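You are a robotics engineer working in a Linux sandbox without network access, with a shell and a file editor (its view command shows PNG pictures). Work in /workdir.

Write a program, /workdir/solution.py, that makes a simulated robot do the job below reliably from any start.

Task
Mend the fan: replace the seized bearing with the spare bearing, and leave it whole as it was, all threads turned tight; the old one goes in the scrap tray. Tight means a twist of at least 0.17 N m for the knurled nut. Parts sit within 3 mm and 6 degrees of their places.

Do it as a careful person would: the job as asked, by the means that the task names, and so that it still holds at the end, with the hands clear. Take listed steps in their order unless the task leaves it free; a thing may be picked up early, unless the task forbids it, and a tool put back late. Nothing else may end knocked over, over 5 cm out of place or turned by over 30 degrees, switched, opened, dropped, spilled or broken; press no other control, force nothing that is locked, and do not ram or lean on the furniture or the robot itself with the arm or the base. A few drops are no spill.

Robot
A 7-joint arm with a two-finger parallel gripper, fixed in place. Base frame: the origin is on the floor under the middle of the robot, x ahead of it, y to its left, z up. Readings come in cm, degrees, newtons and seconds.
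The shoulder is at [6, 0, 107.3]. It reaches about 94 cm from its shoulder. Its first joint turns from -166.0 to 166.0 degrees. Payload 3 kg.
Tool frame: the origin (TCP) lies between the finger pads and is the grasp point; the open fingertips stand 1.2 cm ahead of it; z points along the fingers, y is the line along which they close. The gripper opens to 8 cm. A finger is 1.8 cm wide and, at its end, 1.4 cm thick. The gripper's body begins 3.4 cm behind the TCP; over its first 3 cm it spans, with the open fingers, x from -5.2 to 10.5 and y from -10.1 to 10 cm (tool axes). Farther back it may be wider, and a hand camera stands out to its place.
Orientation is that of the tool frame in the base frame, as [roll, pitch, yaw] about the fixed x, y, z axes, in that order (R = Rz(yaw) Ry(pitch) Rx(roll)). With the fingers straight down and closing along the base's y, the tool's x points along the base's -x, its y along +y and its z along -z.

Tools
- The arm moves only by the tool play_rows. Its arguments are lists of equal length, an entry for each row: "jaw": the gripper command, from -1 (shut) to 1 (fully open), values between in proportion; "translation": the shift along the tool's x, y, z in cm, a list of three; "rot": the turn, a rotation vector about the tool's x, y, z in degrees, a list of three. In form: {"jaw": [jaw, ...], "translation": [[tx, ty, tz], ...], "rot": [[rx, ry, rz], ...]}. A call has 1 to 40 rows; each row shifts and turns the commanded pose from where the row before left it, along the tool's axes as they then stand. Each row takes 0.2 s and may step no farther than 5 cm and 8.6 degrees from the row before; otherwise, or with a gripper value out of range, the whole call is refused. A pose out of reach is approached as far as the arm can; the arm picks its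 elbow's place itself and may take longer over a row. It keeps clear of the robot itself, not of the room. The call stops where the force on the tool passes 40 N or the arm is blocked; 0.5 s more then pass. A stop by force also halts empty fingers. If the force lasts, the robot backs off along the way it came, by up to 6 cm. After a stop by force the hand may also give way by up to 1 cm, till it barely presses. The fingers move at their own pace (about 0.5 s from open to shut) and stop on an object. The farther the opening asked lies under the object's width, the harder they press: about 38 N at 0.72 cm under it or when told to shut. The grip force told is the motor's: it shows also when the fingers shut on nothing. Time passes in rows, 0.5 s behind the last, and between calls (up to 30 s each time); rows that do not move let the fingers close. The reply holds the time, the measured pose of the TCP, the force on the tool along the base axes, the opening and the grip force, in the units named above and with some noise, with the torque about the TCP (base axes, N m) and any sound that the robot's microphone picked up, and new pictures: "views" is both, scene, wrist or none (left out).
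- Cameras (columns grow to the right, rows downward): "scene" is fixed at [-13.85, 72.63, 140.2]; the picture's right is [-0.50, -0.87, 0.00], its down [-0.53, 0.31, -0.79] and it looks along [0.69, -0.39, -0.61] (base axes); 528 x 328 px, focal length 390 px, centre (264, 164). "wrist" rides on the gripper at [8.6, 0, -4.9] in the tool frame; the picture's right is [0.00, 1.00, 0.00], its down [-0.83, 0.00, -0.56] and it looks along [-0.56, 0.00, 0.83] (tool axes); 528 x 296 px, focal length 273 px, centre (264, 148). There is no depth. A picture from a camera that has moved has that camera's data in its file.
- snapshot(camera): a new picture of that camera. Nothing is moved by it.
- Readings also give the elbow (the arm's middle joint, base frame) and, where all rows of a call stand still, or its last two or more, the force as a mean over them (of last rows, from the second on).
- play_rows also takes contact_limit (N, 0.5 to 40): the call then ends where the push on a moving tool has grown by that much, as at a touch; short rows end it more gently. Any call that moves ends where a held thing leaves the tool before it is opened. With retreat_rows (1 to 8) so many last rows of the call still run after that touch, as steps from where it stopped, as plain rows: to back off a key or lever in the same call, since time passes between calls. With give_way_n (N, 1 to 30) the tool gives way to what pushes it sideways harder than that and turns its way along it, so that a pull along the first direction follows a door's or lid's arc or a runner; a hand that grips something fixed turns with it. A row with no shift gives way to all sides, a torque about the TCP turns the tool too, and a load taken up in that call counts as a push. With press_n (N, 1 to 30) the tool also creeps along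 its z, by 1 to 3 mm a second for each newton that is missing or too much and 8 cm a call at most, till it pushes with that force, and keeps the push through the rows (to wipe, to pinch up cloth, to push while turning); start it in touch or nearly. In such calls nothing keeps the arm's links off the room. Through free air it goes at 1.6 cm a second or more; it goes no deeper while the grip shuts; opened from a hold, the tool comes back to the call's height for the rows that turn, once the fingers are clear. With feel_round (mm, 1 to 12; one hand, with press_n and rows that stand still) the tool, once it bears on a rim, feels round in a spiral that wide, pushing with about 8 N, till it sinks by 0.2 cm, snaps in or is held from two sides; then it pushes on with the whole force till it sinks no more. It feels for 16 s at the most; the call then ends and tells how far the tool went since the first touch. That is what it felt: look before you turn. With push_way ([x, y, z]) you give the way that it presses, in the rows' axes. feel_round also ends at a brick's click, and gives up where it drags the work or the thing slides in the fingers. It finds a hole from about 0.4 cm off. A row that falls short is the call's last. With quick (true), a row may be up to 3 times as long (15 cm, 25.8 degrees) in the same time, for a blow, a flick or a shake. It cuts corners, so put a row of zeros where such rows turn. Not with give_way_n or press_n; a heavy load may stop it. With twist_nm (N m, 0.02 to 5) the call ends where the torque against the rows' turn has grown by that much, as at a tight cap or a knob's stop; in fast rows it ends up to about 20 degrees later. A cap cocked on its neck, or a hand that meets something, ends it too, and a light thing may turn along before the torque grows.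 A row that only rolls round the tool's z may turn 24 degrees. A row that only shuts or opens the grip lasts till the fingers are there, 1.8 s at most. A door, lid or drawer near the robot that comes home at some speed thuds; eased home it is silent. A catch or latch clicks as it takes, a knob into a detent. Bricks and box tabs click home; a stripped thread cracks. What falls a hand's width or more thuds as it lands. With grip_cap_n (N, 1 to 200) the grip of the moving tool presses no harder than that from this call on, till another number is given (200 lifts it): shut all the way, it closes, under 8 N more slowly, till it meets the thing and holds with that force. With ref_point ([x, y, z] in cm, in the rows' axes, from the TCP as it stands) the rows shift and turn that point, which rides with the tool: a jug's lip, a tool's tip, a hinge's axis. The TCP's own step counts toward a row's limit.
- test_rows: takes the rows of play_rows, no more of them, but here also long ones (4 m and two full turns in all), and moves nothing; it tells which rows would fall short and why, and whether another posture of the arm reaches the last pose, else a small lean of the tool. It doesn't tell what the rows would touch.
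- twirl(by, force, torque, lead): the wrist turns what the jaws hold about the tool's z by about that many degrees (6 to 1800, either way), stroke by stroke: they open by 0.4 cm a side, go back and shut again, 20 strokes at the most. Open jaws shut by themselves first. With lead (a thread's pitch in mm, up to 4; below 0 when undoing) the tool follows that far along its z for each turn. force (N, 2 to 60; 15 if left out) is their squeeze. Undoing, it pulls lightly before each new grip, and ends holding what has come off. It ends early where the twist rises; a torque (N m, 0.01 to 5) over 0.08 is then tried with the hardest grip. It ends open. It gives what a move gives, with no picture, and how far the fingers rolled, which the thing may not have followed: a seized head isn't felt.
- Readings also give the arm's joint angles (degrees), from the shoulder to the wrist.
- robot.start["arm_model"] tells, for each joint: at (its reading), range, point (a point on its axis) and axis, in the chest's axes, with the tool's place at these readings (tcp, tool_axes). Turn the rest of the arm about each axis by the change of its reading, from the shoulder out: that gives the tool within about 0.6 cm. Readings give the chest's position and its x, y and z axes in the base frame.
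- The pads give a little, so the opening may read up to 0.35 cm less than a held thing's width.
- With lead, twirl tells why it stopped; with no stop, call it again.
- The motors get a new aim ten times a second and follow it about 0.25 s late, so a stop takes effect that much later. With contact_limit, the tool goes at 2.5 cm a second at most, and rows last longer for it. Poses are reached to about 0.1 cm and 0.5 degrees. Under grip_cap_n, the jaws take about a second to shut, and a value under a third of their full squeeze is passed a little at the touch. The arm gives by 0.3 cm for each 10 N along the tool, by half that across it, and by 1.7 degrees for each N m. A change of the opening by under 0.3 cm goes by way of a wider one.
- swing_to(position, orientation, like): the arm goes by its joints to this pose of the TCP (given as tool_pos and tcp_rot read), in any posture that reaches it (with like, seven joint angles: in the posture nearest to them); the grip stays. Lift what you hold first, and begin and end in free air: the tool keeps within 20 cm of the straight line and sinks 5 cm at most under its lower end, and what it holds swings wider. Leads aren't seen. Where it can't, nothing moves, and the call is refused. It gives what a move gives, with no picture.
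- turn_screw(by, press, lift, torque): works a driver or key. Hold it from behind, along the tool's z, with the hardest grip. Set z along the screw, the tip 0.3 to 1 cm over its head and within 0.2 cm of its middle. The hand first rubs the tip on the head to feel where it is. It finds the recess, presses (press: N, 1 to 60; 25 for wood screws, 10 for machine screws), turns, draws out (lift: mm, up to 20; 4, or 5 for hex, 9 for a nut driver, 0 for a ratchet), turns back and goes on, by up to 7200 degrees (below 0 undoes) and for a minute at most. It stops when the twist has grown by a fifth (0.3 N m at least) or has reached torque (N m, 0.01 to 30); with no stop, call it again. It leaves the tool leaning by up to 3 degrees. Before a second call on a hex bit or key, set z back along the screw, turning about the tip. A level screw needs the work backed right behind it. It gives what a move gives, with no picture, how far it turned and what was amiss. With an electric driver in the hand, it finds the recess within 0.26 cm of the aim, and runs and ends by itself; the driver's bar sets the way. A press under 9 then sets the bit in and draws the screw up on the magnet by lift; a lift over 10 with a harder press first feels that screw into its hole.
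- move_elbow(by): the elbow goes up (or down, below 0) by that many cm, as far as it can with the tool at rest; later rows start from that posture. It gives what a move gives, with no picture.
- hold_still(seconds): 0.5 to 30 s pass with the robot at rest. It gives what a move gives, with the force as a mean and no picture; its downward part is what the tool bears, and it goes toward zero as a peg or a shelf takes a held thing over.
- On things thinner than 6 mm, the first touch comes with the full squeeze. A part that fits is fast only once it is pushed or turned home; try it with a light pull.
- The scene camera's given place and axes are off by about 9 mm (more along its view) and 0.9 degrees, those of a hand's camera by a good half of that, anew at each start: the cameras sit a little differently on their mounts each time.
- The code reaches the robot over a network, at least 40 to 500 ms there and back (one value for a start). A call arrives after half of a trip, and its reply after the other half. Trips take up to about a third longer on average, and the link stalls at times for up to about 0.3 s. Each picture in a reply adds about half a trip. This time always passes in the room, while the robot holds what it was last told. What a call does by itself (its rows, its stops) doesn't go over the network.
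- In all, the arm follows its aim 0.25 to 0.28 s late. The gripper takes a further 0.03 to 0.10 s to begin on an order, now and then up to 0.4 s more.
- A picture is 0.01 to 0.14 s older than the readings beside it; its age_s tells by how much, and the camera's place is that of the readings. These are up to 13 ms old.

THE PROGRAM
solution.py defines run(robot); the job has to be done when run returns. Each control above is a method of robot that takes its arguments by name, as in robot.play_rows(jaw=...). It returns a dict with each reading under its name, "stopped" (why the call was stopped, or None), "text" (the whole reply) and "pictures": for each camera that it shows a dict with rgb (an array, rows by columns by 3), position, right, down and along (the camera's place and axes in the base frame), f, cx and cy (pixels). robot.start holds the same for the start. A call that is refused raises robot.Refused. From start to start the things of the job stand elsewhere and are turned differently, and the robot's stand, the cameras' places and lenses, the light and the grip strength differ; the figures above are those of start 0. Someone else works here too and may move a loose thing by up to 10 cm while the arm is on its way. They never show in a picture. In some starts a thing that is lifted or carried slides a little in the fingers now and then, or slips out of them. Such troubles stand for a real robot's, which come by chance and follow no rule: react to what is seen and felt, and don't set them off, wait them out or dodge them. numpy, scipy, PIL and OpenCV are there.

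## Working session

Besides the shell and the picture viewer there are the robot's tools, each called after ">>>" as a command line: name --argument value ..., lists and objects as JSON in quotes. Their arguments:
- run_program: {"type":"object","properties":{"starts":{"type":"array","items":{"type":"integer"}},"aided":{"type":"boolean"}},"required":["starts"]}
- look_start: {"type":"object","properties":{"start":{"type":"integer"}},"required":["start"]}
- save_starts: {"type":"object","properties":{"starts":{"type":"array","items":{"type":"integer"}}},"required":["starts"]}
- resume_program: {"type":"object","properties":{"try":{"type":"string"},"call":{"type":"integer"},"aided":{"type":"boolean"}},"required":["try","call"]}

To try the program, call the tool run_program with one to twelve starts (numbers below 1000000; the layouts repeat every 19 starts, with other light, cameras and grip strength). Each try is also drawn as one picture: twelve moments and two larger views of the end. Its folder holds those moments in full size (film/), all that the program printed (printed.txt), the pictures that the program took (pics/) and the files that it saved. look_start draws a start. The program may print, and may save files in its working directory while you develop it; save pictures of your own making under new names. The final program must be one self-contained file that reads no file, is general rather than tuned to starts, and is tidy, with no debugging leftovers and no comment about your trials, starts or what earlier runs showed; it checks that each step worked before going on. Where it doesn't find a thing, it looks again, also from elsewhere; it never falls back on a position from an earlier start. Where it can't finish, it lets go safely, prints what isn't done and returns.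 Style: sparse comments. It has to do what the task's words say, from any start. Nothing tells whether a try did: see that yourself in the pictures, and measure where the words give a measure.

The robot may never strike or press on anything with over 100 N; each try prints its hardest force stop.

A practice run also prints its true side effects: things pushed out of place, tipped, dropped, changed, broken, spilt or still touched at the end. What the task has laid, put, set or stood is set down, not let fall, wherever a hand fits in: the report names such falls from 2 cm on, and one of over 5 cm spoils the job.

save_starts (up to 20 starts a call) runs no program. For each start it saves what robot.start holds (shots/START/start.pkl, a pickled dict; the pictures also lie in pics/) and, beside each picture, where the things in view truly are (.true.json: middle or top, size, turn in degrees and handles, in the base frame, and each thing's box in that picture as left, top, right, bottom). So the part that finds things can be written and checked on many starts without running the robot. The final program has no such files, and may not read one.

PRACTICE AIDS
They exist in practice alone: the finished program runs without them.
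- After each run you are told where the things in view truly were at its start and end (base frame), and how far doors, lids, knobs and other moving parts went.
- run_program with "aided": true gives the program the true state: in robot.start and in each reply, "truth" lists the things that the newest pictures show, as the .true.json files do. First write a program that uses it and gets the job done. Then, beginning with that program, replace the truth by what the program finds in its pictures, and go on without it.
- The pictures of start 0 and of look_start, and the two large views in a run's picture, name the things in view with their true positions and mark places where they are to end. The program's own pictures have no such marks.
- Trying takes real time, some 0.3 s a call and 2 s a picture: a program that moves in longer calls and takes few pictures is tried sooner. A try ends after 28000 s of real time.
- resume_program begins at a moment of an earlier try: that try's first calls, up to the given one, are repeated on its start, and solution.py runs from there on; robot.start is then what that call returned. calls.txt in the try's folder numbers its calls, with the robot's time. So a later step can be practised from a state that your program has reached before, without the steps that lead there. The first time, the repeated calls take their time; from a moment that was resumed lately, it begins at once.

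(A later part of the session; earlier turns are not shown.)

```bash
cd /workdir && cat src/gg_looks.py
```

```text
class Looks(Hands):
    """Finding the things with the cameras."""

    SURE = 0.4  # score from which a fit counts

    def __init__(self, robot):
        super().__init__(robot)
        self.mount = Mount()
        self.overview = [View(robot.start, self.mount)]

    def snap(self):
        self.arm.shift(np.zeros(3), views='wrist')
        self.check_hold()
        return View(self.arm.reply, self.mount)

    def glance(self, p, twist):
        """A picture from high above everything."""
        self.go(p, azimuth(p) + 180.0 + twist, rest=1, views='wrist')
        return View(self.arm.reply, self.mount)

    def pan(self, p, twists):
        backward = self.arm.twist(self.arm.p, self.arm.angles[0]) > np.mean(twists)
        return [self.glance(p, twist) for twist in sorted(twists, reverse=bool(backward))]

    def look(self, over, height, yaw):
        bench = self.bench
        p = at_height(over, bench.table + height)
        while reach_left(p, attitude(yaw)) < 0.0:
            p = p - heading(azimuth(p))
        if bench.room(at_height(p, bench.table + 40.0), yaw, 0.0, self.arm.opening, self.held) < 0.2:
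            p = bench.off_walls(p)
        while bench.room(p, yaw, 0.0, self.arm.opening, self.held, False) < 1.5:
            p = p + UP
        self.travel(p, yaw, rest=1, views='wrist')
        return View(self.arm.reply, self.mount)

    @staticmethod
    def within_reach(p, near=38.0, far=72.0):
        return at_height(SHOULDER, p[2]) + np.clip(apart(p, SHOULDER), near, far) * heading(azimuth(p))

    def spot_impeller(self, views):
        guesses = [pose for z in np.arange(69.0, 103.0, 3.0)
                   for pose in likely_poses(IMPELLER, views, np.array([40.0, 0.0, z]), 75.0, 0.6, 3)]
        for guess in sorted(guesses, key=lambda pose: -pose.score)[:20]:
            pose = fit(IMPELLER, views, guess, (1.5, 1.5, 2.0, 0, 0, 4), (8, 5, 3, 2))
            if pose.score > self.SURE:
                return pose
        return None

    def survey(self):
        arm, bench, views = self.arm, self.bench, self.overview
        shift = 7.0 * (len(views) // 5 % 3)
        top = at_height(arm.p, max(arm.p[2], SHOULDER[2] + 13.0))
        views.append(self.glance(top, arm.twist(top, arm.angles[0])))
        views += self.pan(top, np.arange(-80.0, 81.0, 40.0) + shift)
        with suppress(Trouble):
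            self.mount.calibrate(views[-20:])
        fan = self.spot_impeller(views[-7:])
        fan = fan or self.spot_impeller([RoomView(self.robot.snapshot(camera='scene')['pictures']['scene'])])
        if not fan:
            self.glance(self.within_reach(top + 6.0 * UP, 42.0, 42.0), 0.0)
            raise Trouble('the fan is not to be seen')
        station = self.within_reach(at_height(fan.p - 10.0 * heading(azimuth(fan.p)), fan.p[2] + 34.0), 38.0, 52.0)
        views += self.pan(station, np.arange(-80.0, 81.0, 40.0) + shift)
        with suppress(Trouble):
            self.mount.calibrate(views[-20:])
        fan = fit(IMPELLER, views[-5:], fan, (1.5, 1.5, 2.0, 0, 0, 4), (8, 5, 3, 2))
        fan = fan if fan.score > self.SURE else self.spot_impeller(views[-5:])
        if not fan:
            raise Trouble('lost sight of the fan')
        for twist in sorted((-70.0, 0.0, 70.0), reverse=bool(arm.twist(arm.p, arm.angles[0]) > 0)):
            views.append(self.glance(fan.p + 19.5 * UP + 4.0 * heading(azimuth(fan.p) + 180.0 + twist), twist))
        points = self.mount.calibrate(views[-20:])
        fan = fit(IMPELLER, views[-8:], fan, (1.0, 1.0, 1.0, 0, 0, 4))
        if fan.score < self.SURE:
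            raise Trouble('lost sight of the fan')
        bench.table = fan.p[2] - self.impeller.seat
        bench.motor, self.impeller.pose, self.impeller.home_turn = Pose(at_height(fan.p, bench.table)), fan, fan.turn
        bench.board = Board.among(points, bench.table)
        self.find_tray(views[-15:], bench.motor.p, 65.0)
        hidden = bench.screens() + [post(bench.motor.p, 9.3, 0.3), post(bench.tray.p, 8.2, 2.5)]
        bench.edges = table_edges(views[-15:], bench.motor.p, bench.footprints(), hidden)
        guesses = self.candidates(self.spare, views[-15:], bench.motor.p, 60.0)
        self.spare.pose = best(fit(SPARE_BEARING, views[-15:], guess, (0.7, 0.7, 0, 0, 0, 0), (4, 2), bench.screens())
                               for guess in guesses)
        if self.spare.pose.score > 0.3:
            self.spare.place = 'table'
        else:
            self.spare.pose = bench.motor
            self.search(self.spare)

    def find_tray(self, views, centre, half):
        hidden = self.bench.screens() + self.cargo()
        rated = [(guess.score, fit(TRAY, views, guess, (1.0, 1.0, 0, 0, 0, 4), hidden=hidden))
                 for guess in likely_poses(TRAY, views, centre, half, 0.5, 3, hidden)]
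        _, tray = max(rated, key=lambda r: r[0] * r[1].score, default=(0.0, best([])))
        if tray.score < self.SURE:
            raise Trouble('the scrap tray is not to be seen')
        self.bench.tray = tray

    def see_tray(self):
        tray = self.bench.tray.p
        yaw = bearing_of(self.bench.motor.p - tray)
        with suppress(Trouble):
            return self.find_tray([self.look(tray + 10.0 * heading(yaw), 15.0, yaw)], tray, 5.0)
        self.find_tray([self.look(tray, 28.0, azimuth(tray) + 180.0 + twist) for twist in (60.0, -30.0)], tray, 14.0)

    def cargo(self):
        """The held part as a solid that hides what lies behind it."""
        if not self.held:
            return []
        pose = self.held_pose(self.held)
        return [post(np.zeros(3), self.held.radius + 0.2, self.held.height) @ pose.R.T + pose.p]

    def place_motor(self, views):
        """Fit the motor where it stood, or else wherever it now stands near there."""
        bench, impeller = self.bench, self.impeller
        slack, hidden = (0.5, 0.5, 0, 0, 0, 3), self.cargo()
        shape, old = (IMPELLER, impeller.pose) if impeller.on_fan else (bench.assembly(), bench.motor)
        pose = fit(shape, views, old, slack, hidden=hidden) if old.score else old
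        if pose.score < self.SURE:
            pose = best([pose] + [fit(shape, views, Pose(guess.p, guess.turn + flip), slack, hidden=hidden)
                                  for guess in likely_poses(shape, views, old.p, 12.0, 0.3, 3, hidden) for flip in (0, 180)])
        if pose.score < 0.35:
            return False
        if impeller.on_fan:
            impeller.pose = Pose(pose.p, old.turn + wrap(pose.turn - old.turn, IMPELLER.period), pose.score)
            pose = Pose(at_height(pose.p, bench.table), bench.motor.R, bench.motor.score)
        elif not old.score:
            impeller.home_turn -= pose.turn
        bench.motor = pose
        return True

    def motor_views(self, yaw, part=None, more=0.0):
        """Two looks at the motor; the hand ends at the given yaw, above the shaft or the part's stud."""
        bench = self.bench
        height = 19.0 + 3.5 * (self.impeller.on_fan or part is self.impeller) + more
        first = self.look(bench.motor.p, height, yaw + (70.0 if self.arm.twist(bench.motor.p, yaw) < 40.0 else -70.0))
        if part and part.side:
            return [first, self.look(bench.seat_of(part), height - 3.5, yaw)]
        return [first, self.look(bench.motor.p, height, yaw)]

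    def see_motor(self, yaw, part=None):
        for more in (0.0, 10.0):
            views = self.motor_views(yaw, part, more)
            if self.place_motor(views):
                return views
        raise Trouble('the motor is not to be made out')

    def see_on_fan(self, part, yaw):
        """How far over its seat the part sits."""
        lift = self.lift_of(part, self.see_motor(yaw, part))
        if lift is None:
            part.place, part.pose = 'lost', part.pose or Pose(self.bench.seat_of(part))
            raise Trouble(f'the {part.kind} is not on the fan')
        return lift

    def lift_of(self, part, views):
        """How far over its seat the part sits on its pin; None if it is not there."""
        bench = self.bench
        seat, period = bench.seat_of(part), part.shape.period
        play = 0.03 if part.place == 'fan' else 0.15
        known = part.pose.turn if part.pose else bench.motor.turn
        turns = known + (np.arange(-period / 2, period / 2, 6.0) if part.place == 'lost' and period else np.zeros(1))
        shaft = [] if part is self.impeller else [post(bench.motor.p + 7.0 * UP, 0.55, 5.6)]
        poses = [fit(part.shape, views, Pose(seat + lift * UP, way), (play, play, 0.3, 0, 0, 3), (4, 2), shaft)
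                 for lift in np.arange(0.0, 1.7, 0.4) for way in turns]
        pose = best(pose for pose in poses if pose.p[2] > seat[2] - 0.25)
        if pose.score < 0.37:
            return None
        part.pose = pose
        return pose.p[2] - seat[2]

    def candidates(self, part, views, centre, half):
        bench = self.bench
        if part.tint:
            found = tinted_places(part.tint, views, centre, half, 8, bench.screens())
        else:
            found = likely_poses(part.shape, views, centre, half, 0.4, 5, bench.screens())
        others = [other.pose.p for other in bench.parts if other is not part and other.place in ('table', 'tray')]
        return [pose for pose in found if bench.margin(pose.p) > -1.0 and all(apart(pose.p, p) > 1.5 for p in others)][:4]

    def look_closer(self, part, guess):
        """The pose of the part at a likely place, from two sides."""
        bench, p = self.bench, guess.p
        free = apart(p, SHOULDER) < 72.0 and apart(p, bench.off_walls(p)) < 0.1
        outward = bearing_of(p - bench.motor.p) if free else azimuth(p) + 180.0
        yaws = [yaw for yaw in outward + np.array([-40, 40, 0, -80, 80, -120, 120]) if self.arm.allows(p, yaw)]
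        views = [self.look(p + 2.0 * heading(yaw), 13.0 + part.radius, yaw) for yaw in yaws[:2]]
        guesses = self.candidates(part, views, p, 3.0)[:1]
        if part.tint and guesses:
            return best(fit(part.shape, views, pose, (0.5, 0.5, 0.15, 0, 0, 15 * (0 < pose.tilt < 179)), (10, 5, 3, 2), bench.screens())
                        for pose in part.resting_poses(guesses[0].p))
        pose = best(fit(part.shape, views, guess, (1.0, 1.0, 0.5, 5, 5, 5), (8, 5, 3, 2), bench.screens()) for guess in guesses)
        flips = np.round(wrap(part.pose.turn - pose.turn) / (part.shape.period or 360.0)) * part.shape.period
        return Pose(pose.p, pose.R @ turn('z', flips), pose.score)

    def search(self, part):
        """Look for a part round where it was last, then ever more widely."""
        bench = self.bench
        last = at_height(part.pose.p, bench.table)
        aside = 22.0 * heading(azimuth(last) + 90.0)
        if part.in_hand and apart(last, bench.motor.p) < 9.0:
            views = self.motor_views(azimuth(last) + 180.0, part)
            if self.lift_of(part, views) is not None:
                part.place = 'loose'
                return
        tried = []
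        for centre, height, half in ((last, 28.0, 20.0), (last, 42.0, 45.0), (last + aside, 36.0, 35.0), (last - aside, 36.0, 35.0)):
            station = bench.off_walls(self.within_reach(centre))
            if bench.margin(station) < 5.0 and apart(centre, last) > 1.0:
                continue
            twists = sorted((-85.0, 35.0, 155.0), reverse=bool(self.arm.twist(self.arm.p, self.arm.angles[0]) > 35.0))
            views = [self.look(station, height, azimuth(station) + 180.0 + twist) for twist in twists]
            for guess in self.candidates(part, views, centre, half):
                if all(apart(guess.p, p) > 1.5 for p in tried) and apart(guess.p, SHOULDER) < 90.0:
                    tried.append(guess.p)
                    pose = self.look_closer(part, guess)
                    if pose.score > 0.3:
                        part.place, part.pose = 'table', pose
                        return
        raise Trouble(f'the {part.kind} is not to be found')

    def see_part(self, part, yaw):
        """A look from just over a part on the table; False if it is not where it was."""
        view = self.look(part.pose.p, part.hang + 7.0 + 4.0 * (part.radius > 5.0), yaw)
        pose = fit(part.shape, [view], part.pose, (0.6, 0.6, 0, 0, 0, 4 * bool(part.shape.period)), (10, 5, 3, 2))
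        if pose.score < self.SURE:
            part.place = 'lost'
            return False
        part.pose = pose
        return True

    def see_held(self, part, view, slack, shifts):
        """Fit the held part afresh, from its noted place in the hand shifted in the given ways."""
        noted, R = self.held_pose(part), self.arm.R
        pose = best(fit(part.shape, [view], Pose(noted.p + R @ shift, noted.R), slack, (6, 3, 2), frame=R) for shift in shifts)
        if pose.score > 0.3:
            part.in_hand = Pose((pose.p - self.arm.p) @ R, R.T @ pose.R)
        return pose.score > 0.3

    def in_tray(self, p):
        tray = self.bench.tray
        return bool(np.all(np.abs((p - tray.p) @ tray.R)[:2] < (4.4, 5.9)))
```

```bash
cd /workdir && cat src/h_job.py src/y_run.py
```

```text
class Job(Looks):
    """The steps of the repair; each may be called again after trouble."""

    LEAN = (-28.0, 48.0)  # pitches at which the hand clears the table
    TIGHT = 0.21  # N m: the twist asked, plus the noise of its reading

    def steps(self):
        first, second = self.nuts
        return [('find the fan, the spare bearing and the tray', self.survey),
                ('take off the impeller', self.remove_impeller),
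                ('take off the first nut', lambda: self.take_off(first, self.undo_nut)),
                ('take off the second nut', lambda: self.take_off(second, self.undo_nut)),
                ('take off the end shield', lambda: self.take_off(self.shield, self.lift_shield)),
                ('put the seized bearing in the scrap tray', self.scrap_bearing),
                ('fit the spare bearing', self.fit_spare),
                ('fit the end shield', self.fit_shield),
                ('screw on the first nut', lambda: self.fit_nut(first)),
                ('screw on the second nut', lambda: self.fit_nut(second)),
                ('fit the impeller', self.fit_impeller),
                ('clear the hand', self.withdraw)]

    def across_studs(self):
        motor = self.bench.motor
        return min((motor.turn + 90.0, motor.turn - 90.0), key=lambda yaw: abs(self.arm.twist(motor.p, yaw) - 20.0))

    def along_studs(self, nut):
        p, line = self.bench.seat_of(nut), self.bench.motor.turn
        return min((line, line + 180.0), key=lambda yaw: abs(self.arm.twist(p, yaw) - np.mean(Arm.TWIST)))

    def park(self, part):
        """Set the held part down on a free place, as upright as the hand can turn it."""
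        arm, bench = self.arm, self.bench
        pitch, still_off = self.righting(part.in_hand.R[:, 2])
        R = attitude(0.0, pitch)
        shun = []
        for spot in bench.parking(part, arm.p)[:400]:
            p = spot + part.depth(R) * UP
            if any(apart(spot, other) < 3.0 + part.radius for other in shun):
                continue
            yaw, room = self.best_yaw(p, part, pitch=pitch)
            if room < 0.0 or self.bench.room(p + 2.5 * UP, yaw, pitch, part.opening, part) < 1.5:
                continue
            shun.append(spot)
            if len(shun) > 6:
                break
            if not arm.could([(at_height(arm.p, max(arm.p[2], p[2] + 6.0)), *arm.angles[:2]), (p + 6.0 * UP, yaw, pitch), (p, yaw, pitch)]):
                continue
            self.travel(p + 3.5 * UP, yaw, pitch)
            if self.lower(p[2]) and arm.p[2] < p[2] + 1.0:
                self.let_go(part, 'table' if still_off < 8.0 else 'lost')
                part.pose = Pose(at_height(part.pose.p, bench.table), part.pose.turn)
                return self.go(arm.p + 5.0 * UP, step=1.0)
            self.go(arm.p + 3.0 * UP, step=1.0)
        raise Trouble(f'found no place to set the {part.kind} down')

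    def righting(self, top):
        """The pitch that brings a direction in the tool frame nearest to upright, and the tilt that is left."""
        pitch = float(np.clip(np.degrees(np.arctan2(top[0], -top[2])), *self.LEAN))
        pitch = pitch if abs(pitch) > 3.0 else 0.0
        return pitch, np.degrees(np.arccos(np.clip(attitude(0.0, pitch)[2] @ top, -1.0, 1.0)))

    def leaning_place(self, part, yaw, pitch):
        """The TCP for a grip that puts the lowest corners of the pads on the part."""
        R = attitude(yaw, pitch)
        p = part.pose.p + part.waist * part.pose.R[:, 2] - R @ (np.clip(-pitch / 90.0, -0.4, 0.4), 0.0, 0.75)
        return at_height(p, max(p[2], self.bench.table + 0.2 - 1.2 * R[2, 2] + 0.7 * abs(R[2, 0])))

    def lean_in(self, part, grips, above):
        """Fingers round the part in the first of the grips (yaw, pitch) that the arm can take."""
        for yaw, pitch in grips[:12]:
            p = self.leaning_place(part, yaw, pitch)
            start = at_height(self.arm.p, max(self.arm.p[2], p[2] + above))
            if self.arm.could([(start, *self.arm.angles[:2]), (p + above * UP, yaw, pitch), (p, yaw, pitch)]):
                self.travel(p + above * UP, yaw, pitch)
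                return self.reach_for(p)
        raise Trouble(f'the hand cannot get at the {part.kind}')

    def move_to_the_open(self, part):
        """For a part that has tipped over, lies hard by something or far out."""
        arm, bench, top = self.arm, self.bench, part.pose.R[:, 2]
        rated = []
        for yaw, pitch in itertools.product(bearing_of(top) + np.arange(0.0, 360.0, 10.0), np.arange(-28.0, 49.0, 9.5)):
            p, R = self.leaning_place(part, yaw, pitch), attitude(yaw, pitch)
            room = bench.room(p, yaw, pitch, part.opening, part)
            if room > -0.5 and arm.allows(p, yaw) and reach_left(p, R) > 0.0:
                askew = abs(top @ R[:, 1])
                rated.append((self.righting(top @ R)[1] / 8.0 + 20.0 * askew + abs(pitch - 10.0) / 40.0 - 2.0 * min(room, 1.5) + 9.0 * (room < 0.15), yaw, pitch))
        arm.grip(part.opening)
        self.lean_in(part, [grip for _, *grip in sorted(rated)], 5.0)
        self.close_on(part, play=0.7)
        self.take(part)
        self.go(arm.p + 2.5 * UP, step=0.6)
        self.park(part)

    def fitting_yaw(self, part, turn_in_hand):
        """The hand's yaw that puts the part on as it was, or else in a way that looks the same."""
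        motor, period = self.bench.motor, part.shape.period
        yaw = motor.turn + part.home_turn - turn_in_hand
        return next(yaw + k * period for k in (0, 1, -1, 2) if self.arm.allows(motor.p, yaw + k * period))

    def picking_yaws(self, part):
        """Yaws for picking a part up from which the wrist can fit it as it was."""
        if not part.shape.period:
            return None
        motor = self.bench.motor
        there = self.across_studs() + np.array([0.0, 180.0]) if part is self.shield else azimuth(motor.p) + np.arange(120.0, 301.0, 10.0)
        return [yaw + part.pose.turn - motor.turn - part.home_turn for yaw in there if self.arm.allows(motor.p, yaw, 5.0)]

    def pick_up(self, part):
        """Get a part from the table into the hand, unless it turns up on the fan or in the tray."""
        arm = self.arm
        for _ in range(12):
            if part.place == 'lost':
                self.search(part)
            if part.place != 'table' or (part is self.old and self.in_tray(part.pose.p)):
                return
            p = part.pose.p + part.hang * UP
            yaw, room = self.best_yaw(p, part, self.picking_yaws(part))
            if room < 0.3:
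                yaw, room = self.best_yaw(p, part)
            arm.grip(part.opening)
            if part.pose.tilt > 8.0 or room < 0.3 or reach_left(p, attitude(yaw)) < 0.0:
                self.move_to_the_open(part)
            elif self.see_part(part, yaw):
                self.reach_for(part.pose.p + part.hang * UP)
                self.close_on(part)
                self.take(part)
                spin = 3.0 * bool(part.shape.period)
                if not self.see_held(part, self.snap(), (0.4, 0.05, 0, 0, 0, spin), np.outer((0, -0.5, 0.5), (1, 0, 0))):
                    self.let_go(part, 'lost')
                    raise Trouble(f'the {part.kind} does not sit right in the fingers')
                return self.go(arm.p + 3.0 * UP, step=0.6)
        raise Trouble(f'could not pick the {part.kind} up')

    def take_off(self, part, free):
        if part.place == 'lost':
            self.search(part)
        if part.on_fan:
            free(part)
        if part.place == 'hand':
            self.park(part)

    def remove_impeller(self):
        self.take_off(self.impeller, self.pull_impeller)
        self.see_motor(azimuth(self.bench.motor.p) + 180.0)

    def locate_on_fan(self, part, yaw):
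        self.arm.grip(part.opening)
        lift = self.see_on_fan(part, yaw)
        lift = lift if part.place == 'loose' or lift > 0.25 else 0.0
        part.pose = Pose(self.bench.seat_of(part) + max(lift, 0.0) * UP, part.pose.R, part.pose.score)

    def grip_on_fan(self, part, yaw, force=Hands.SQUEEZE):
        self.locate_on_fan(part, yaw)
        self.reach_for(part.pose.p + part.hang * UP)
        self.close_on(part, force)

    def pull_off(self, part, pin_top, force):
        """Straight up till the part is off its seat and its pin."""
        arm = self.arm
        start = arm.p[2]
        self.take(part)
        for _ in range(3):
            free = arm.shift((start + 1.6 - arm.p[2]) * UP, step=0.1, contact_limit=force)
            self.check_hold()
            if free or arm.p[2] > start + 0.8:
                break
        else:
            arm.shift((start - arm.p[2]) * UP, step=0.2)
            self.let_go(part, 'loose')
            raise Trouble(f'the {part.kind} would not come off')
        self.rise(pin_top + part.depth(arm.R) + 1.4, step=0.6)

    def pull_impeller(self, part):
        self.grip_on_fan(part, azimuth(self.bench.motor.p) + 180.0)
        self.pull_off(part, Bench.SHAFT_TOP, 22.0)

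    def lift_shield(self, part):
        self.grip_on_fan(part, self.across_studs())
        self.pull_off(part, Bench.SHAFT_TOP, 15.0)

    def undo_nut(self, nut):
        arm, bench = self.arm, self.bench
        self.grip_on_fan(nut, self.along_studs(nut) - 45.0, force=42.0)
        seat = bench.seat_of(nut)
        done = int((nut.pose.p[2] - seat[2]) / 0.025)
        nut.place = 'loose'
        for force in (42.0, 200.0, 200.0):
            self.strokes(nut, 1, -1, pace=9.0, grip_cap_n=force)
            done += 1
            if abs(arm.reply['moment'][2]) < 0.1:
                break
        while done < 18:
            self.strokes(nut, 3, -1, grip_cap_n=25.0)
            done += 3
        for done in range(done, 45):
            self.strokes(nut, 1, -1, climb=0.025 * (done < 26), grip_cap_n=self.SQUEEZE)
            if not self.pulls():
                nut.pose = Pose(at_height(seat, seat[2] + 0.025 * np.clip(done + 1, 23, 27)))
                return self.pull_off(nut, Bench.STUD_TOP, 6.0)
        raise Trouble('the nut does not come off')

    def grip_bearing(self, bearing):
        """Grip a bearing on the shaft, leaning so that the hand's body passes the shaft's end."""
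        bench, pitch = self.bench, 42.0
        self.locate_on_fan(bearing, self.across_studs())
        rated = []
        for side, off in itertools.product((90.0, -90.0), (0, -15, 15, -30, 30, -45, 45)):
            yaw = bench.motor.turn + side + off
            p, R = self.leaning_place(bearing, yaw, pitch), attitude(yaw, pitch)
            room = min(bench.board.gap(hand_points(4.3) @ R.T + p).min(), 4.0) if bench.board else 4.0
            strain = max(abs(apart(p - 22.0 * R[:, 2], SHOULDER) - 52.0) - 10.0, 0.0)
            if self.arm.allows(p, yaw) and room > 1.0:
                rated.append((abs(off) / 15.0 - room + strain / 2.0, yaw, pitch))
        self.lean_in(bearing, [grip for _, *grip in sorted(rated)], 7.5)
        self.close_on(bearing, 40.0)

    def scrap_bearing(self):
        arm, bench, old = self.arm, self.bench, self.old
        self.pick_up(old)
        if old.on_fan:
            self.grip_bearing(old)
            self.pull_off(old, Bench.SHAFT_TOP, 22.0)
        if old.place == 'hand':
            self.see_tray()
            yaw = min((bench.tray.turn, bench.tray.turn + 180.0), key=lambda yaw: abs(arm.twist(bench.tray.p, yaw) - 50.0))
            p = bench.tray.p + (0.4 + old.depth(arm.R)) * UP
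            self.travel(p + 3.5 * UP, yaw)
            if not self.lower(p[2]) or arm.p[2] > p[2] + 1.0:
                raise Trouble('the seized bearing did not reach the bottom of the tray')
            self.let_go(old, 'lost')
            seen = best(tinted_places(old.tint, [self.look(arm.p, 12.0, yaw)], bench.tray.p, 5.0))
            if seen.score < 0.1 or not self.in_tray(seen.p):
                raise Trouble('the seized bearing is not in the tray')
            old.pose = seen
        old.place = 'tray'

    def bring(self, part, yaw, pin_top):
        """With the held part to over its pin, for a last look at both."""
        bench = self.bench
        view = self.look(bench.seat_of(part), pin_top + part.hang + (4.5 if part.tint else 2.5), yaw)
        spin = 3.0 * bool(part.shape.period)
        if not self.see_held(part, view, (0.03, 0.03, 0.4, 0, 0, spin), np.outer((0, 0.4, 0.8), UP)):
            raise Trouble(f'the {part.kind} has shifted in the fingers')
        if part is not self.impeller:
            pose = fit(bench.assembly(), [view], bench.motor, (0.1, 0.1, 0, 0, 0, 0.7), (4, 3, 2), self.cargo())
            if pose.score < 0.33:
                raise Trouble('the motor is not where it was')
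            bench.motor = pose

    def bring_turned(self, part):
        """Bring a part whose turn matters."""
        self.bring(part, self.fitting_yaw(part, self.held_pose(part).turn - self.arm.angles[0]), Bench.SHAFT_TOP)
        off = wrap(self.bench.motor.turn + part.home_turn - self.held_pose(part).turn, part.shape.period)
        if abs(off) > 0.5:
            self.go(self.arm.p, self.arm.angles[0] + off)

    def confirm_seated(self, part, yaw, fast):
        """Let go and look whether the part sits on its seat."""
        self.let_go(part, 'fan' if fast else 'loose')
        self.rise(Bench.SHAFT_TOP + 4.0, step=1.0)
        lift = self.see_on_fan(part, yaw)
        part.place = 'fan' if lift < (0.22 if fast else 0.03) else 'loose'
        if part.place == 'loose':
            raise Trouble(f'the {part.kind} is not home: it stands {lift:.2f} cm proud')

    def fit_spare(self):
        arm, bench, spare = self.arm, self.bench, self.spare
        self.pick_up(spare)
        if spare.place == 'hand':
            arm.sounds.clear()
            self.bring(spare, self.across_studs(), Bench.SHAFT_TOP)
            self.thread_on(spare, Bench.SHAFT_TOP, 0.9)
            arm.shift((bench.table + 9.4 - arm.p[2]) * UP, step=0.25, contact_limit=6.0, give_way_n=2.0)
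            self.check_hold()
            self.let_go(spare, 'loose')
            self.rise(Bench.SHAFT_TOP + 4.0)
        self.grip_bearing(spare)
        self.press(13.0)
        self.confirm_seated(spare, self.across_studs(), 'snap' in arm.sounds)

    def fit_shield(self):
        arm, bench, shield = self.arm, self.bench, self.shield
        self.pick_up(shield)
        if shield.on_fan:
            self.lift_shield(shield)
        self.bring_turned(shield)
        seated = bench.seat_of(shield) - arm.R @ shield.in_hand.p
        arm.settle(seated + 5.0 * UP, within=0.04, height=0.3)
        wiggles = iter((0.9, -1.8, 2.7, -3.6, 4.5, -5.4, 2.7))
        for touch in range(16):
            arm.shift((seated[2] - 0.1 - arm.p[2]) * UP, step=0.2, contact_limit=3.0, give_way_n=1.5)
            self.check_hold()
            if arm.p[2] < seated[2] + 0.1:
                break
            if touch % 2 and arm.p[2] > seated[2] + 0.7:
                arm.shift(0.25 * UP)
                arm.play(np.zeros((2, 3)), np.outer((next(wiggles, 0.0), 0.0), UP), ref_point=[*shield.in_hand.p[:2].tolist(), 0.0])
        if arm.p[2] > seated[2] + 0.7:
            raise Trouble('the end shield would not go down')
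        self.confirm_seated(shield, self.across_studs(), True)

    def fit_nut(self, nut):
        arm, bench = self.arm, self.bench
        self.pick_up(nut)
        if nut.place == 'hand':
            self.bring(nut, self.along_studs(nut) + 45.0, Bench.STUD_TOP)
            self.thread_on(nut, Bench.STUD_TOP, 0.27)
            self.lower(arm.p[2] - 0.2, beyond=0.3, limit=2.0)
            self.strokes(nut, 1, 1, pace=15.0, climb=0.05, ref_point=[*nut.in_hand.p[:2].tolist(), 0.0])
            self.let_go(nut, 'loose')
            arm.settle(bench.seat_of(nut) + (nut.hang + 0.6) * UP, within=0.04)
        else:
            self.grip_on_fan(nut, self.along_studs(nut) + 45.0)
        self.confirm_seated(nut, self.across_studs(), self.tighten(nut))

    def tighten(self, nut):
        """Run the nut down, then turn it till the pads slip; whether it bears the twist asked."""
        arm = self.arm
        seated = self.bench.seat_of(nut) + nut.hang * UP
        for _ in range(14):
            if not self.strokes(nut, 3, 1, climb=0.025 * (arm.p[2] > seated[2] + 0.15), twist_nm=0.12, grip_cap_n=25.0):
                break
        else:
            raise Trouble('the nut does not run down its thread')
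        for _ in range(3):
            for force in (42.0, 42.0, 200.0, 200.0):
                if arm.p[2] < seated[2] - 0.08:
                    arm.grip(nut.opening)
                    arm.settle(seated + 0.05 * UP, within=0.06)
                self.strokes(nut, 1, 1, pace=7.5, climb=0.0, grip_cap_n=force)
            if self.bears_twist(nut):
                return True
        raise Trouble('the nut does not get tight')

    def bears_twist(self, nut):
        """One more stroke in small steps, reading the twist as the knurls pass under the pads."""
        arm, count = self.arm, 0
        arm.play(np.zeros((7, 3)), np.outer((0, -22.5, -22.5, -22.5, -22.5, 0, 0), UP), [nut.opening] * 5 + [0.0] * 2)
        for _ in range(15):
            arm.play(np.zeros((1, 3)), [6.0 * UP])
            count += arm.reply['moment'][2] >= self.TIGHT
            if count == 2:
                return True
        return False

    def fit_impeller(self):
        arm, bench, impeller = self.arm, self.bench, self.impeller
        self.pick_up(impeller)
        if impeller.on_fan:
            self.pull_impeller(impeller)
        arm.sounds.clear()
        self.bring_turned(impeller)
        self.thread_on(impeller, Bench.SHAFT_TOP, 0.9)
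        self.lower((bench.seat_of(impeller) - arm.R @ impeller.in_hand.p)[2])
        self.press(13.0)
        self.confirm_seated(impeller, self.across_studs(), 'snap' in arm.sounds)

    def withdraw(self):
        self.arm.grip(8.0)
        self.rise(30.0)

    def recover(self):
        """After trouble: set down what is held, open the fingers and get clear."""
        arm = self.arm
        if not self.bench.motor:
            return
        with suppress(Trouble):
            self.check_hold()
        if self.held:
            with suppress(Trouble):
                self.go(arm.p + 1.0 * UP, step=0.3)
                self.park(self.held)
        if not self.held and arm.opening < 3.0:
            arm.grip(min(max(arm.width + 1.2, 3.5), 8.0), rest=2)
        self.rise(Bench.SHAFT_TOP + 5.0, step=1.0)

    def give_up(self):
        """Put down what is still held, on whatever lies below, and get clear."""
        if self.held:
            self.lower(self.bench.table + self.held.hang)
            self.let_go(self.held, 'lost')
        if self.bench.motor:
            self.rise(Bench.SHAFT_TOP + 5.0, step=1.0)
            self.withdraw()


def run(robot):
    job = Job(robot)
    steps = job.steps()
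    for index, (name, step) in enumerate(steps):
        for _ in range(6):
            try:
                step()
                break
            except (Trouble, robot.Refused) as trouble:
                print(f'Trying to {name}: {trouble}.')
                with suppress(Trouble, robot.Refused):
                    job.recover()
        else:
            with suppress(Trouble, robot.Refused):
                job.give_up()
            print('Not done: ' + '; '.join(name for name, _ in steps[index:]) + '.')
            return
    print('The fan is mended and the seized bearing lies in the scrap tray.')
```

```bash
cd /workdir && cat src/e_bench.py src/z_dev.py lg.py
```

```text
class Part:
    """A loose part of the fan: its make, and what is known of its whereabouts."""

    # shape, width in the grip, opening, TCP over its underside, underside over the table when built in
    MAKES = {'impeller': (IMPELLER, 3.68, 6.0, 3.4, 10.6),
             'end shield': (SHIELD, 3.74, 5.6, 3.15, 6.2),
             'nut': (NUT, 2.2, 3.5, 1.8, 6.6),
             'seized bearing': (OLD_BEARING, 2.9, 4.3, 1.42, 6.6),
             'spare bearing': (SPARE_BEARING, 2.9, 4.6, 1.42, 6.6)}
    # colour against the table, height of the middle of the gripped band, tilts at which it can rest
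    SMALL = {'nut': ((0.2, -1.0), 1.2, (0, 50, 90, 180)),
             'seized bearing': ((1.0, 0.0), 0.45, (0, 90)),
             'spare bearing': ((-0.4, 0.9), 0.45, (0, 90))}

    def __init__(self, kind, side=0):
        self.kind, self.side = kind, side
        self.shape, self.width, self.opening, self.hang, self.seat = self.MAKES[kind]
        self.tint, self.waist, self.tilts = self.SMALL.get(kind, (None, self.hang - 0.8, (0,)))
        self.radius, self.height = self.shape.radius, self.shape.corners[:, 2].max()
        self.place = 'fan'  # or 'loose' (on its pin), 'hand', 'table', 'lost', 'tray'
        self.pose = None  # where it was last seen
        self.in_hand = None  # its pose in the tool frame
        self.held_at = self.width
        self.home_turn = 0.0  # from the line of the studs

    @property
    def on_fan(self):
        return self.place in ('fan', 'loose')

    def depth(self, R):
        """How far the held part reaches below the TCP with the tool's axes at R."""
        return -((self.shape.corners @ self.in_hand.R.T + self.in_hand.p) @ R[2]).min()

    def resting_poses(self, p):
        for tilt in self.tilts:
            for way in range(0, 360 if tilt % 180 else 1, 30):
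                R = turn('ZY', [way, tilt])
                yield Pose(at_height(p - self.waist * R[:, 2], p[2] - (self.shape.corners @ R[2]).min()), R)


class Bench:
    """The table and what stands on it, for keeping the hand clear."""

    STUD, STUD_TOP, SHAFT_TOP = 5.3, 7.8, 12.6

    def __init__(self, parts):
        self.parts = parts
        self.table = self.motor = self.tray = self.board = None
        self.edges = []

    def seat_of(self, part):
        return self.motor.p + self.motor.R @ (part.side * self.STUD, 0.0, part.seat)

    def assembly(self):
        """The motor with what is on it now, bar the impeller."""
        parts = [part for part in self.parts if part.place == 'fan' and part.shape is not IMPELLER]
        closed = any(part.shape is SHIELD for part in parts)
        shape = MOTOR if closed else MOTOR.carrying(ROTOR, 0.0, 6.2)
        for part in parts:
            if not closed or 'bearing' not in part.kind:
                shape = shape.carrying(part.shape, part.side * self.STUD, part.seat)
        return shape

    def posts(self, but=None):
        """Obstacles as upright cylinders: middle, radius, height."""
        p, R = self.motor.p, self.motor.R
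        posts = [(p, 4.6, 6.3), (p, 0.5, self.SHAFT_TOP)]
        posts += [(p + R @ heading(way) * r, 1.2, 0.3) for way in (90, 210, 330) for r in (5.5, 7.0, 8.2)]
        posts += [(p + side * self.STUD * R[:, 0], *size) for side in (-1, 1) for size in ((1.3, 6.6), (0.3, self.STUD_TOP))]
        if self.tray:
            posts += [(self.tray.p + s * 2.0 * self.tray.R[:, 1], 6.8, 2.5) for s in (-1, 1)]
        for part in self.parts:
            if part is not but and part.place == 'table':
                posts.append((part.pose.p, part.radius, part.height))
            elif part is not but and part.on_fan:
                posts.append((self.seat_of(part), part.radius, part.seat + part.height + 0.8 * (part.place == 'loose')))
        return posts

    def footprints(self):
        """Points that are surely over the table."""
        points = [post(self.motor.p, 6.0, 0.0), post(self.tray.p, 5.0, 0.0)]
        return np.concatenate(points + ([[self.board.foot + 20.0 * self.board.rise]] if self.board else []))

    @property
    def walls(self):
        """Edges that may have a wall behind them: all but those by the robot and by the tray."""
        return [(normal, offset) for normal, offset in self.edges
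                if SHOULDER[:2] @ normal < offset and self.tray.p[:2] @ normal < offset - 18.0]

    def off_walls(self, p):
        """The nearest place where the hand is free to turn."""
        p = np.array(p, float)
        for normal, offset in self.walls:
            p[:2] -= max(p[:2] @ normal - offset + 14.0, 0.0) * normal
        return p

    def room(self, p, yaw, pitch=0.0, opening=4.0, but=None, walls=True):
        """The least gap between the hand, with what it holds, and anything on or by the table."""
        R = attitude(yaw, pitch)
        points = np.vstack([hand_points(opening) @ R.T + p, wrist_centre(p, R) + WRIST])
        girth = np.zeros(len(points))
        if but and but.place == 'hand':
            points = np.vstack([points, at_height(p + R @ but.in_hand.p, p[2] - but.depth(R))])
            girth = np.append(girth, but.radius)
        gaps = [np.maximum(np.hypot(*(points[:, :2] - middle[:2]).T) - radius - girth, points[:, 2] - self.table - height).min()
                for middle, radius, height in self.posts(but)]
        gaps += [(offset - 1.0 - points[:, :2] @ normal - girth).min() for normal, offset in self.walls if walls]
        return min(gaps + [(self.board.gap(points) - girth).min() if self.board else np.inf])

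    def screens(self):
        """What may hide a thing on the table, as corners of solids."""
        solids = [post(self.motor.p + 0.8 * UP, 4.6, 6.2), post(self.motor.p + 6.0 * UP, 0.7, 6.7)]
        solids += [post(self.seat_of(part), part.radius, part.height) for part in self.parts if part.on_fan]
        return solids + ([self.board.corners()] if self.board else [])

    def margin(self, xy):
        """How far inside the table's edges places lie."""
        xy = np.asarray(xy)[..., :2]
        return np.min([offset - xy @ normal for normal, offset in self.edges] + [np.full(xy.shape[:-1], 99.0)], 0)

    def parking_costs(self, part, start, xy):
        reach, margin = np.hypot(*(xy - SHOULDER[:2]).T), self.margin(xy)
        gap = np.min([np.hypot(*(xy - middle[:2]).T) - radius for middle, radius, _ in self.posts(part)], 0) - max(part.radius, 3.0)
        for normal, offset in self.walls:
            gap = np.minimum(gap, offset - 11.0 - xy @ normal)
        if self.board:
            gap = np.minimum(gap, (xy - self.board.foot[:2]) @ heading(bearing_of(self.board.normal))[:2] - max(part.radius, 6.5))
        from_motor = np.hypot(*(xy - self.motor.p[:2]).T)
        cost = (np.hypot(*(xy - start[:2]).T) + 4.0 * np.maximum(5.0 - gap, 0) + 2.5 * np.maximum(13.0 - margin, 0)
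                + 4.0 * np.maximum(max(15.0, 12.0 + part.radius) - from_motor, 0)
                + 2.0 * np.maximum(reach - 67.0, 0) + 0.5 * np.maximum(44.0 - reach, 0))
        return np.where((gap > 0.8) & (from_motor > 13.0) & (reach > 32.0) & (reach < 78.5) & (margin > 5.5), cost, np.inf)

    def parking(self, part, start):
        """Free places on the table for a part, the handiest first; a place for the end shield is kept."""
        xy = square_grid(self.motor.p, 45.0, 1.5).reshape(-1, 2)
        cost = self.parking_costs(part, start, xy)
        for later in self.parts:
            if later.shape is SHIELD and later is not part and later.on_fan:
                costs = self.parking_costs(later, self.motor.p, xy)
                kept = np.argsort(costs)[:400]
                gap = np.linalg.norm(xy[:, None] - xy[kept], axis=-1) - max(part.radius, 3.0) - later.radius
                cost += np.minimum(costs[kept] + 4.0 * np.maximum(5.0 - gap, 0) + 500.0 * (gap < 1.5), 500.0).min(1)
        return [at_height(xy[i], self.table) for i in np.argsort(cost) if np.isfinite(cost[i])]


WRIST = np.array([r * heading(a) - np.sqrt(81.0 - r * r) * UP for r in (2.0, 5.0, 7.5, 9.0) for a in range(0, 360, 20)])


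def wrist_centre(p, R):
    along = R[:, 2]
    back = -heading(azimuth(p - 20.7 * along))
    back -= along * (back @ along)
    return p - 20.7 * along + 8.8 * back / np.linalg.norm(back)


def reach_left(p, R):
    return 70.5 - np.linalg.norm(wrist_centre(p, R) - SHOULDER)


def hand_points(opening):
    fingers = [(x, side * (opening / 2 + y), z) for x in (-0.9, 0.9) for side in (-1, 1)
               for y, z in ((0.0, 1.2), (1.4, 1.2), (2.2, -1.0), (3.4, -2.4))]
    body = [(x, y, z) for x in (-2.8, 0.0, 2.8) for y in np.linspace(-10.1, 10.1, 21) for z in (-3.4, -7.0)]
    camera = [(x, y, z) for x in (-5.2, 7.0, 8.7, 10.5) for y in np.linspace(-4.5, 4.5, 7) for z in (-4.0, -8.0)]
    flange = [7.5 * heading(a) - z * UP for a in range(0, 360, 30) for z in (12.0, 18.0, 24.0, 30.0)]
    return np.array(fingers + body + camera + flange)


class Board:
    """The leaflet: a board that leans back, with a prop behind it."""

    WIDTH, HEIGHT = 43.0, 27.0

    def __init__(self, points, table):
        self.foot, self.normal = points.mean(0), np.linalg.svd(points - points.mean(0), full_matrices=False)[2][2]
        self.normal = self.normal * np.sign(self.normal[2])
        self.along = heading(bearing_of(self.normal) + 90)
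        self.rise = np.cross(self.normal, self.along)
        self.foot = self.foot - self.rise * (self.foot[2] - table) / self.rise[2]
        low, high = np.percentile((points - self.foot) @ self.along, (1, 99))
        self.span = (min(low, high - self.WIDTH) - 0.5, max(high, low + self.WIDTH) + 0.5)

    @classmethod
    def among(cls, points, table):
        points = points[points[:, 2] > table + 1.0]
        best = np.zeros(len(points), bool)
        rng = np.random.default_rng(0)
        for _ in range(600 if len(points) > 20 else 0):
            a, b, c = points[rng.choice(len(points), 3, replace=False)]
            normal = np.cross(b - a, c - a)
            normal /= np.linalg.norm(normal) + 1e-9
            near = np.abs((points - a) @ normal) < 0.35
            if 0.35 < abs(normal[2]) < 0.8 and near.sum() > best.sum():
                best = near
        return cls(points[best], table) if best.sum() >= 20 else None

    def gap(self, points):
        d = points - self.foot
        side = d @ self.along
        return np.max([d @ self.normal, self.span[0] - side, side - self.span[1], d[:, 2] - self.HEIGHT], 0)

    def corners(self):
        top = self.rise * self.HEIGHT / self.rise[2]
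        return np.array([self.foot + s * self.along + up for s in self.span
                         for up in (0.8 * self.normal * (1, 1, 0), top, top * (1, 1, 0))])


import pickle, time, sys, traceback, copy
np.set_printoptions(precision=2, suppress=True, linewidth=170)
def log(*a):
    with open('log.txt', 'a') as f: f.write(' '.join(map(str, a)) + '\n')
def short(r):
    drop = ('joint angles', 'elbow', 'chest', 'joints allow', 'wrist_force' if 'mean force' in r else '@')
    t = ' | '.join(l for l in r['text'].split('\n') if not l.startswith(drop))
    for x, y in (('tool_pos', 'p'), ('tcp_rot', 'r'), ('mean force', 'F'), ('wrist_force', 'f'), ('grip_width', 'w'), ('grasp_force', 'g'), ('moment', 'M'), ('time', 't'), ("; the commanded pose now lies on the row's line, as far along as the tool got", ''), ('the force on the tool changed by as much as was asked', 'TOUCH')): t = t.replace(x, y)
    return t
def stack():
    f = sys._getframe(2); out = []
    while f and len(out) < 9:
        n = f.f_code.co_name
        if n not in ('call', 'note', 'play', 'move', 'go', 'travel', 'look', 'shift', '<listcomp>', '<lambda>', 'run', 'snap', 'glance') and 'Job' in globals() and any(n in vars(c) for c in (Job, Looks, Hands)): out.append(n)
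        f = f.f_back
    return '<'.join(out[:3])
class Spy:
    def __init__(s, robot):
        s.state = lambda: None; s._r = robot; s.start = robot.start; s.Refused = robot.Refused; s.n = 0; s.meta = []; s.last = ''; s.note(robot.start)
    def note(s, r):
        if 'wrist' in (r.get('pictures') or {}):
            s.meta.append(dict(state=s.state(), n=s.n, tag=stack(), cam={k: v for k, v in r['pictures']['wrist'].items() if k != 'rgb'}, png=cv2.imencode('.png', r['pictures']['wrist']['rgb'])[1], reply={k: v for k, v in r.items() if k not in ('pictures', 'arm_model')}))
    def __getattr__(s, name):
        def call(**k):
            st = stack()
            if st != s.last: log('>', st); s.last = st
            r = getattr(s._r, name)(**k); s.n += 1
            if name == 'test_rows': log(s.n, 'test', r['text'][:200].replace('\n', ' | ')); return r
            s.note(r)
            o = {a: b for a, b in k.items() if a not in ('jaw', 'translation', 'rot', 'ref_point') and not (isinstance(b, str) and b == 'none')}
            log(s.n, len(k.get('jaw', ())), o or '', short(r), '#%d' % (len(s.meta) - 1) if 'wrist' in (r.get('pictures') or {}) else '')
            return r
        return call
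    def save(s):
        pickle.dump(s.meta, open('meta.pkl', 'wb'))
def _pose(p): return None if p is None else (np.array(p.p), np.array(p.R), float(p.score))
def _dump(job):
    b = job.bench
    return dict(mount=job.mount.x.copy(), table=b.table, motor=_pose(b.motor), tray=_pose(b.tray), board=b.board and dict(vars(b.board)), edges=b.edges,
                parts=[dict(place=p.place, pose=_pose(p.pose), in_hand=_pose(p.in_hand), home_turn=p.home_turn, held_at=p.held_at) for p in b.parts])
def _restore(job, d):
    b = job.bench; P = lambda t: None if t is None else Pose(*t)
    job.mount.x = np.array(d['mount']); b.table = d['table']; b.motor = P(d['motor']); b.tray = P(d['tray']); b.edges = d['edges']
    if d['board']: b.board = Board.__new__(Board); vars(b.board).update(d['board'])
    for p, e in zip(b.parts, d['parts']): p.place, p.pose, p.in_hand, p.home_turn, p.held_at = e['place'], P(e['pose']), P(e['in_hand']), e['home_turn'], e['held_at']
def _fmt(x):
    if isinstance(x, Pose): return f'{x.p} t{x.turn:.1f} tilt{x.tilt:.0f} s{x.score:.2f}'
    if isinstance(x, Part): return f'{x.kind}/{x.place} {_fmt(x.pose)}' + (f' ih{x.in_hand.p} s' if x.place == 'hand' else '')
    if isinstance(x, list): return '[' + ', '.join(_fmt(y) for y in x[:4]) + ']'
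    return f'{x:.2f}' if isinstance(x, float) else str(x)
def _trace(cls, name, show):
    f = getattr(cls, name)
    def w(self, *a, **k):
        t = time.time(); r = f(self, *a, **k); log('*', name, show(self, a, r), f'{time.time() - t:.0f}s' if time.time() - t > 5 else ''); return r
    setattr(cls, name, w)
_trace(Looks, 'place_motor', lambda s, a, r: f'{r} {_fmt(s.bench.motor)}')
for _n in ('lift_of', 'see_part', 'see_held', 'look_closer', 'search', 'candidates'): _trace(Looks, _n, lambda s, a, r: f'{_fmt(r)} | {_fmt(a[0])}')
_trace(Looks, 'spot_impeller', lambda s, a, r: _fmt(r))
_trace(Looks, 'find_tray', lambda s, a, r: _fmt(s.bench.tray))
_trace(Looks, 'survey', lambda s, a, r: f'table {s.bench.table:.2f} mount {s.mount.x} spare {_fmt(s.spare)} edges {[(round(bearing_of(n)), round(o - n @ s.bench.motor.p[:2])) for n, o in s.bench.edges]} board {s.bench.board is not None}')
_trace(Job, 'bring', lambda s, a, r: _fmt(s.bench.motor))
_trace(Job, 'tighten', lambda s, a, r: f"{r} {s.arm.reply['moment']} {s.arm.stopped}")
_run, _Job, _print = run, Job, print
def run(robot):
    global Job, print
    robot = Spy(robot); keep = []
    def print(*a): log('!!', *a); _print(robot.n, *a)
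    def make(r):
        global Job
        Job = _Job; job = _Job(r); robot.state = lambda: _dump(job); keep.append(job)
        if 'SETUP' in globals(): SETUP(job)
        return job
    Job = make
    try: _run(robot)
    except Exception: print(traceback.format_exc()[-900:])
    finally: robot.save()
import sys,re,glob
d=sorted(glob.glob(f'/workdir/runs/{sys.argv[1]}*' if '_' not in sys.argv[1] else f'/workdir/runs/{sys.argv[1]}'))[-1]
rng=len(sys.argv)>3 and sys.argv[2].isdigit()
a,b=(int(sys.argv[2]),int(sys.argv[3])) if rng else (0,-1)
n=0
for l in open(d+'/log.txt'):
    l=l.rstrip(); m=re.match(r'(\d+) ',l)
    if m: n=int(m.group(1))
    if not rng:
        if l.startswith('!!') or (l.startswith('*') and 'v' in sys.argv[2:]): print(n,l[:230])
        elif m and ('heard' in l or 'out of reach' in l or 'left the' in l or 'passed its limit' in l or 'blocked' in l): print(n,'  ',' '.join(re.findall(r'heard: [^|]*|out of reach.{0,90}|stopped[^|]*',l))[:140])
        continue
    if not a<=n<=b: continue
    if m:
        l=re.sub(r't: [\d.]+ \| ','',l)
        if 'r' not in sys.argv[4:]: l=re.sub(r'\| r: [^|]*','',l)
        if 'm' not in sys.argv[4:]: l=re.sub(r'\| M: [^|]*','',l)
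        l=re.sub(r'\| stops so far[^|]*','',l); l=re.sub(r"'views': 'wrist'",'',l)
        for x,y in (("'contact_limit': ",'c'),("'grip_cap_n': ",'cap'),("'give_way_n': ",'gw'),("'twist_nm': ",'tw'),(' | ',' '),(', ',' '),('stopped in row','row'),(': ',''),(' (the readings are from after the stop)',''),('; the commanded pose is now the measured one','')): l=l.replace(x,y)
    print(l[:190])
```

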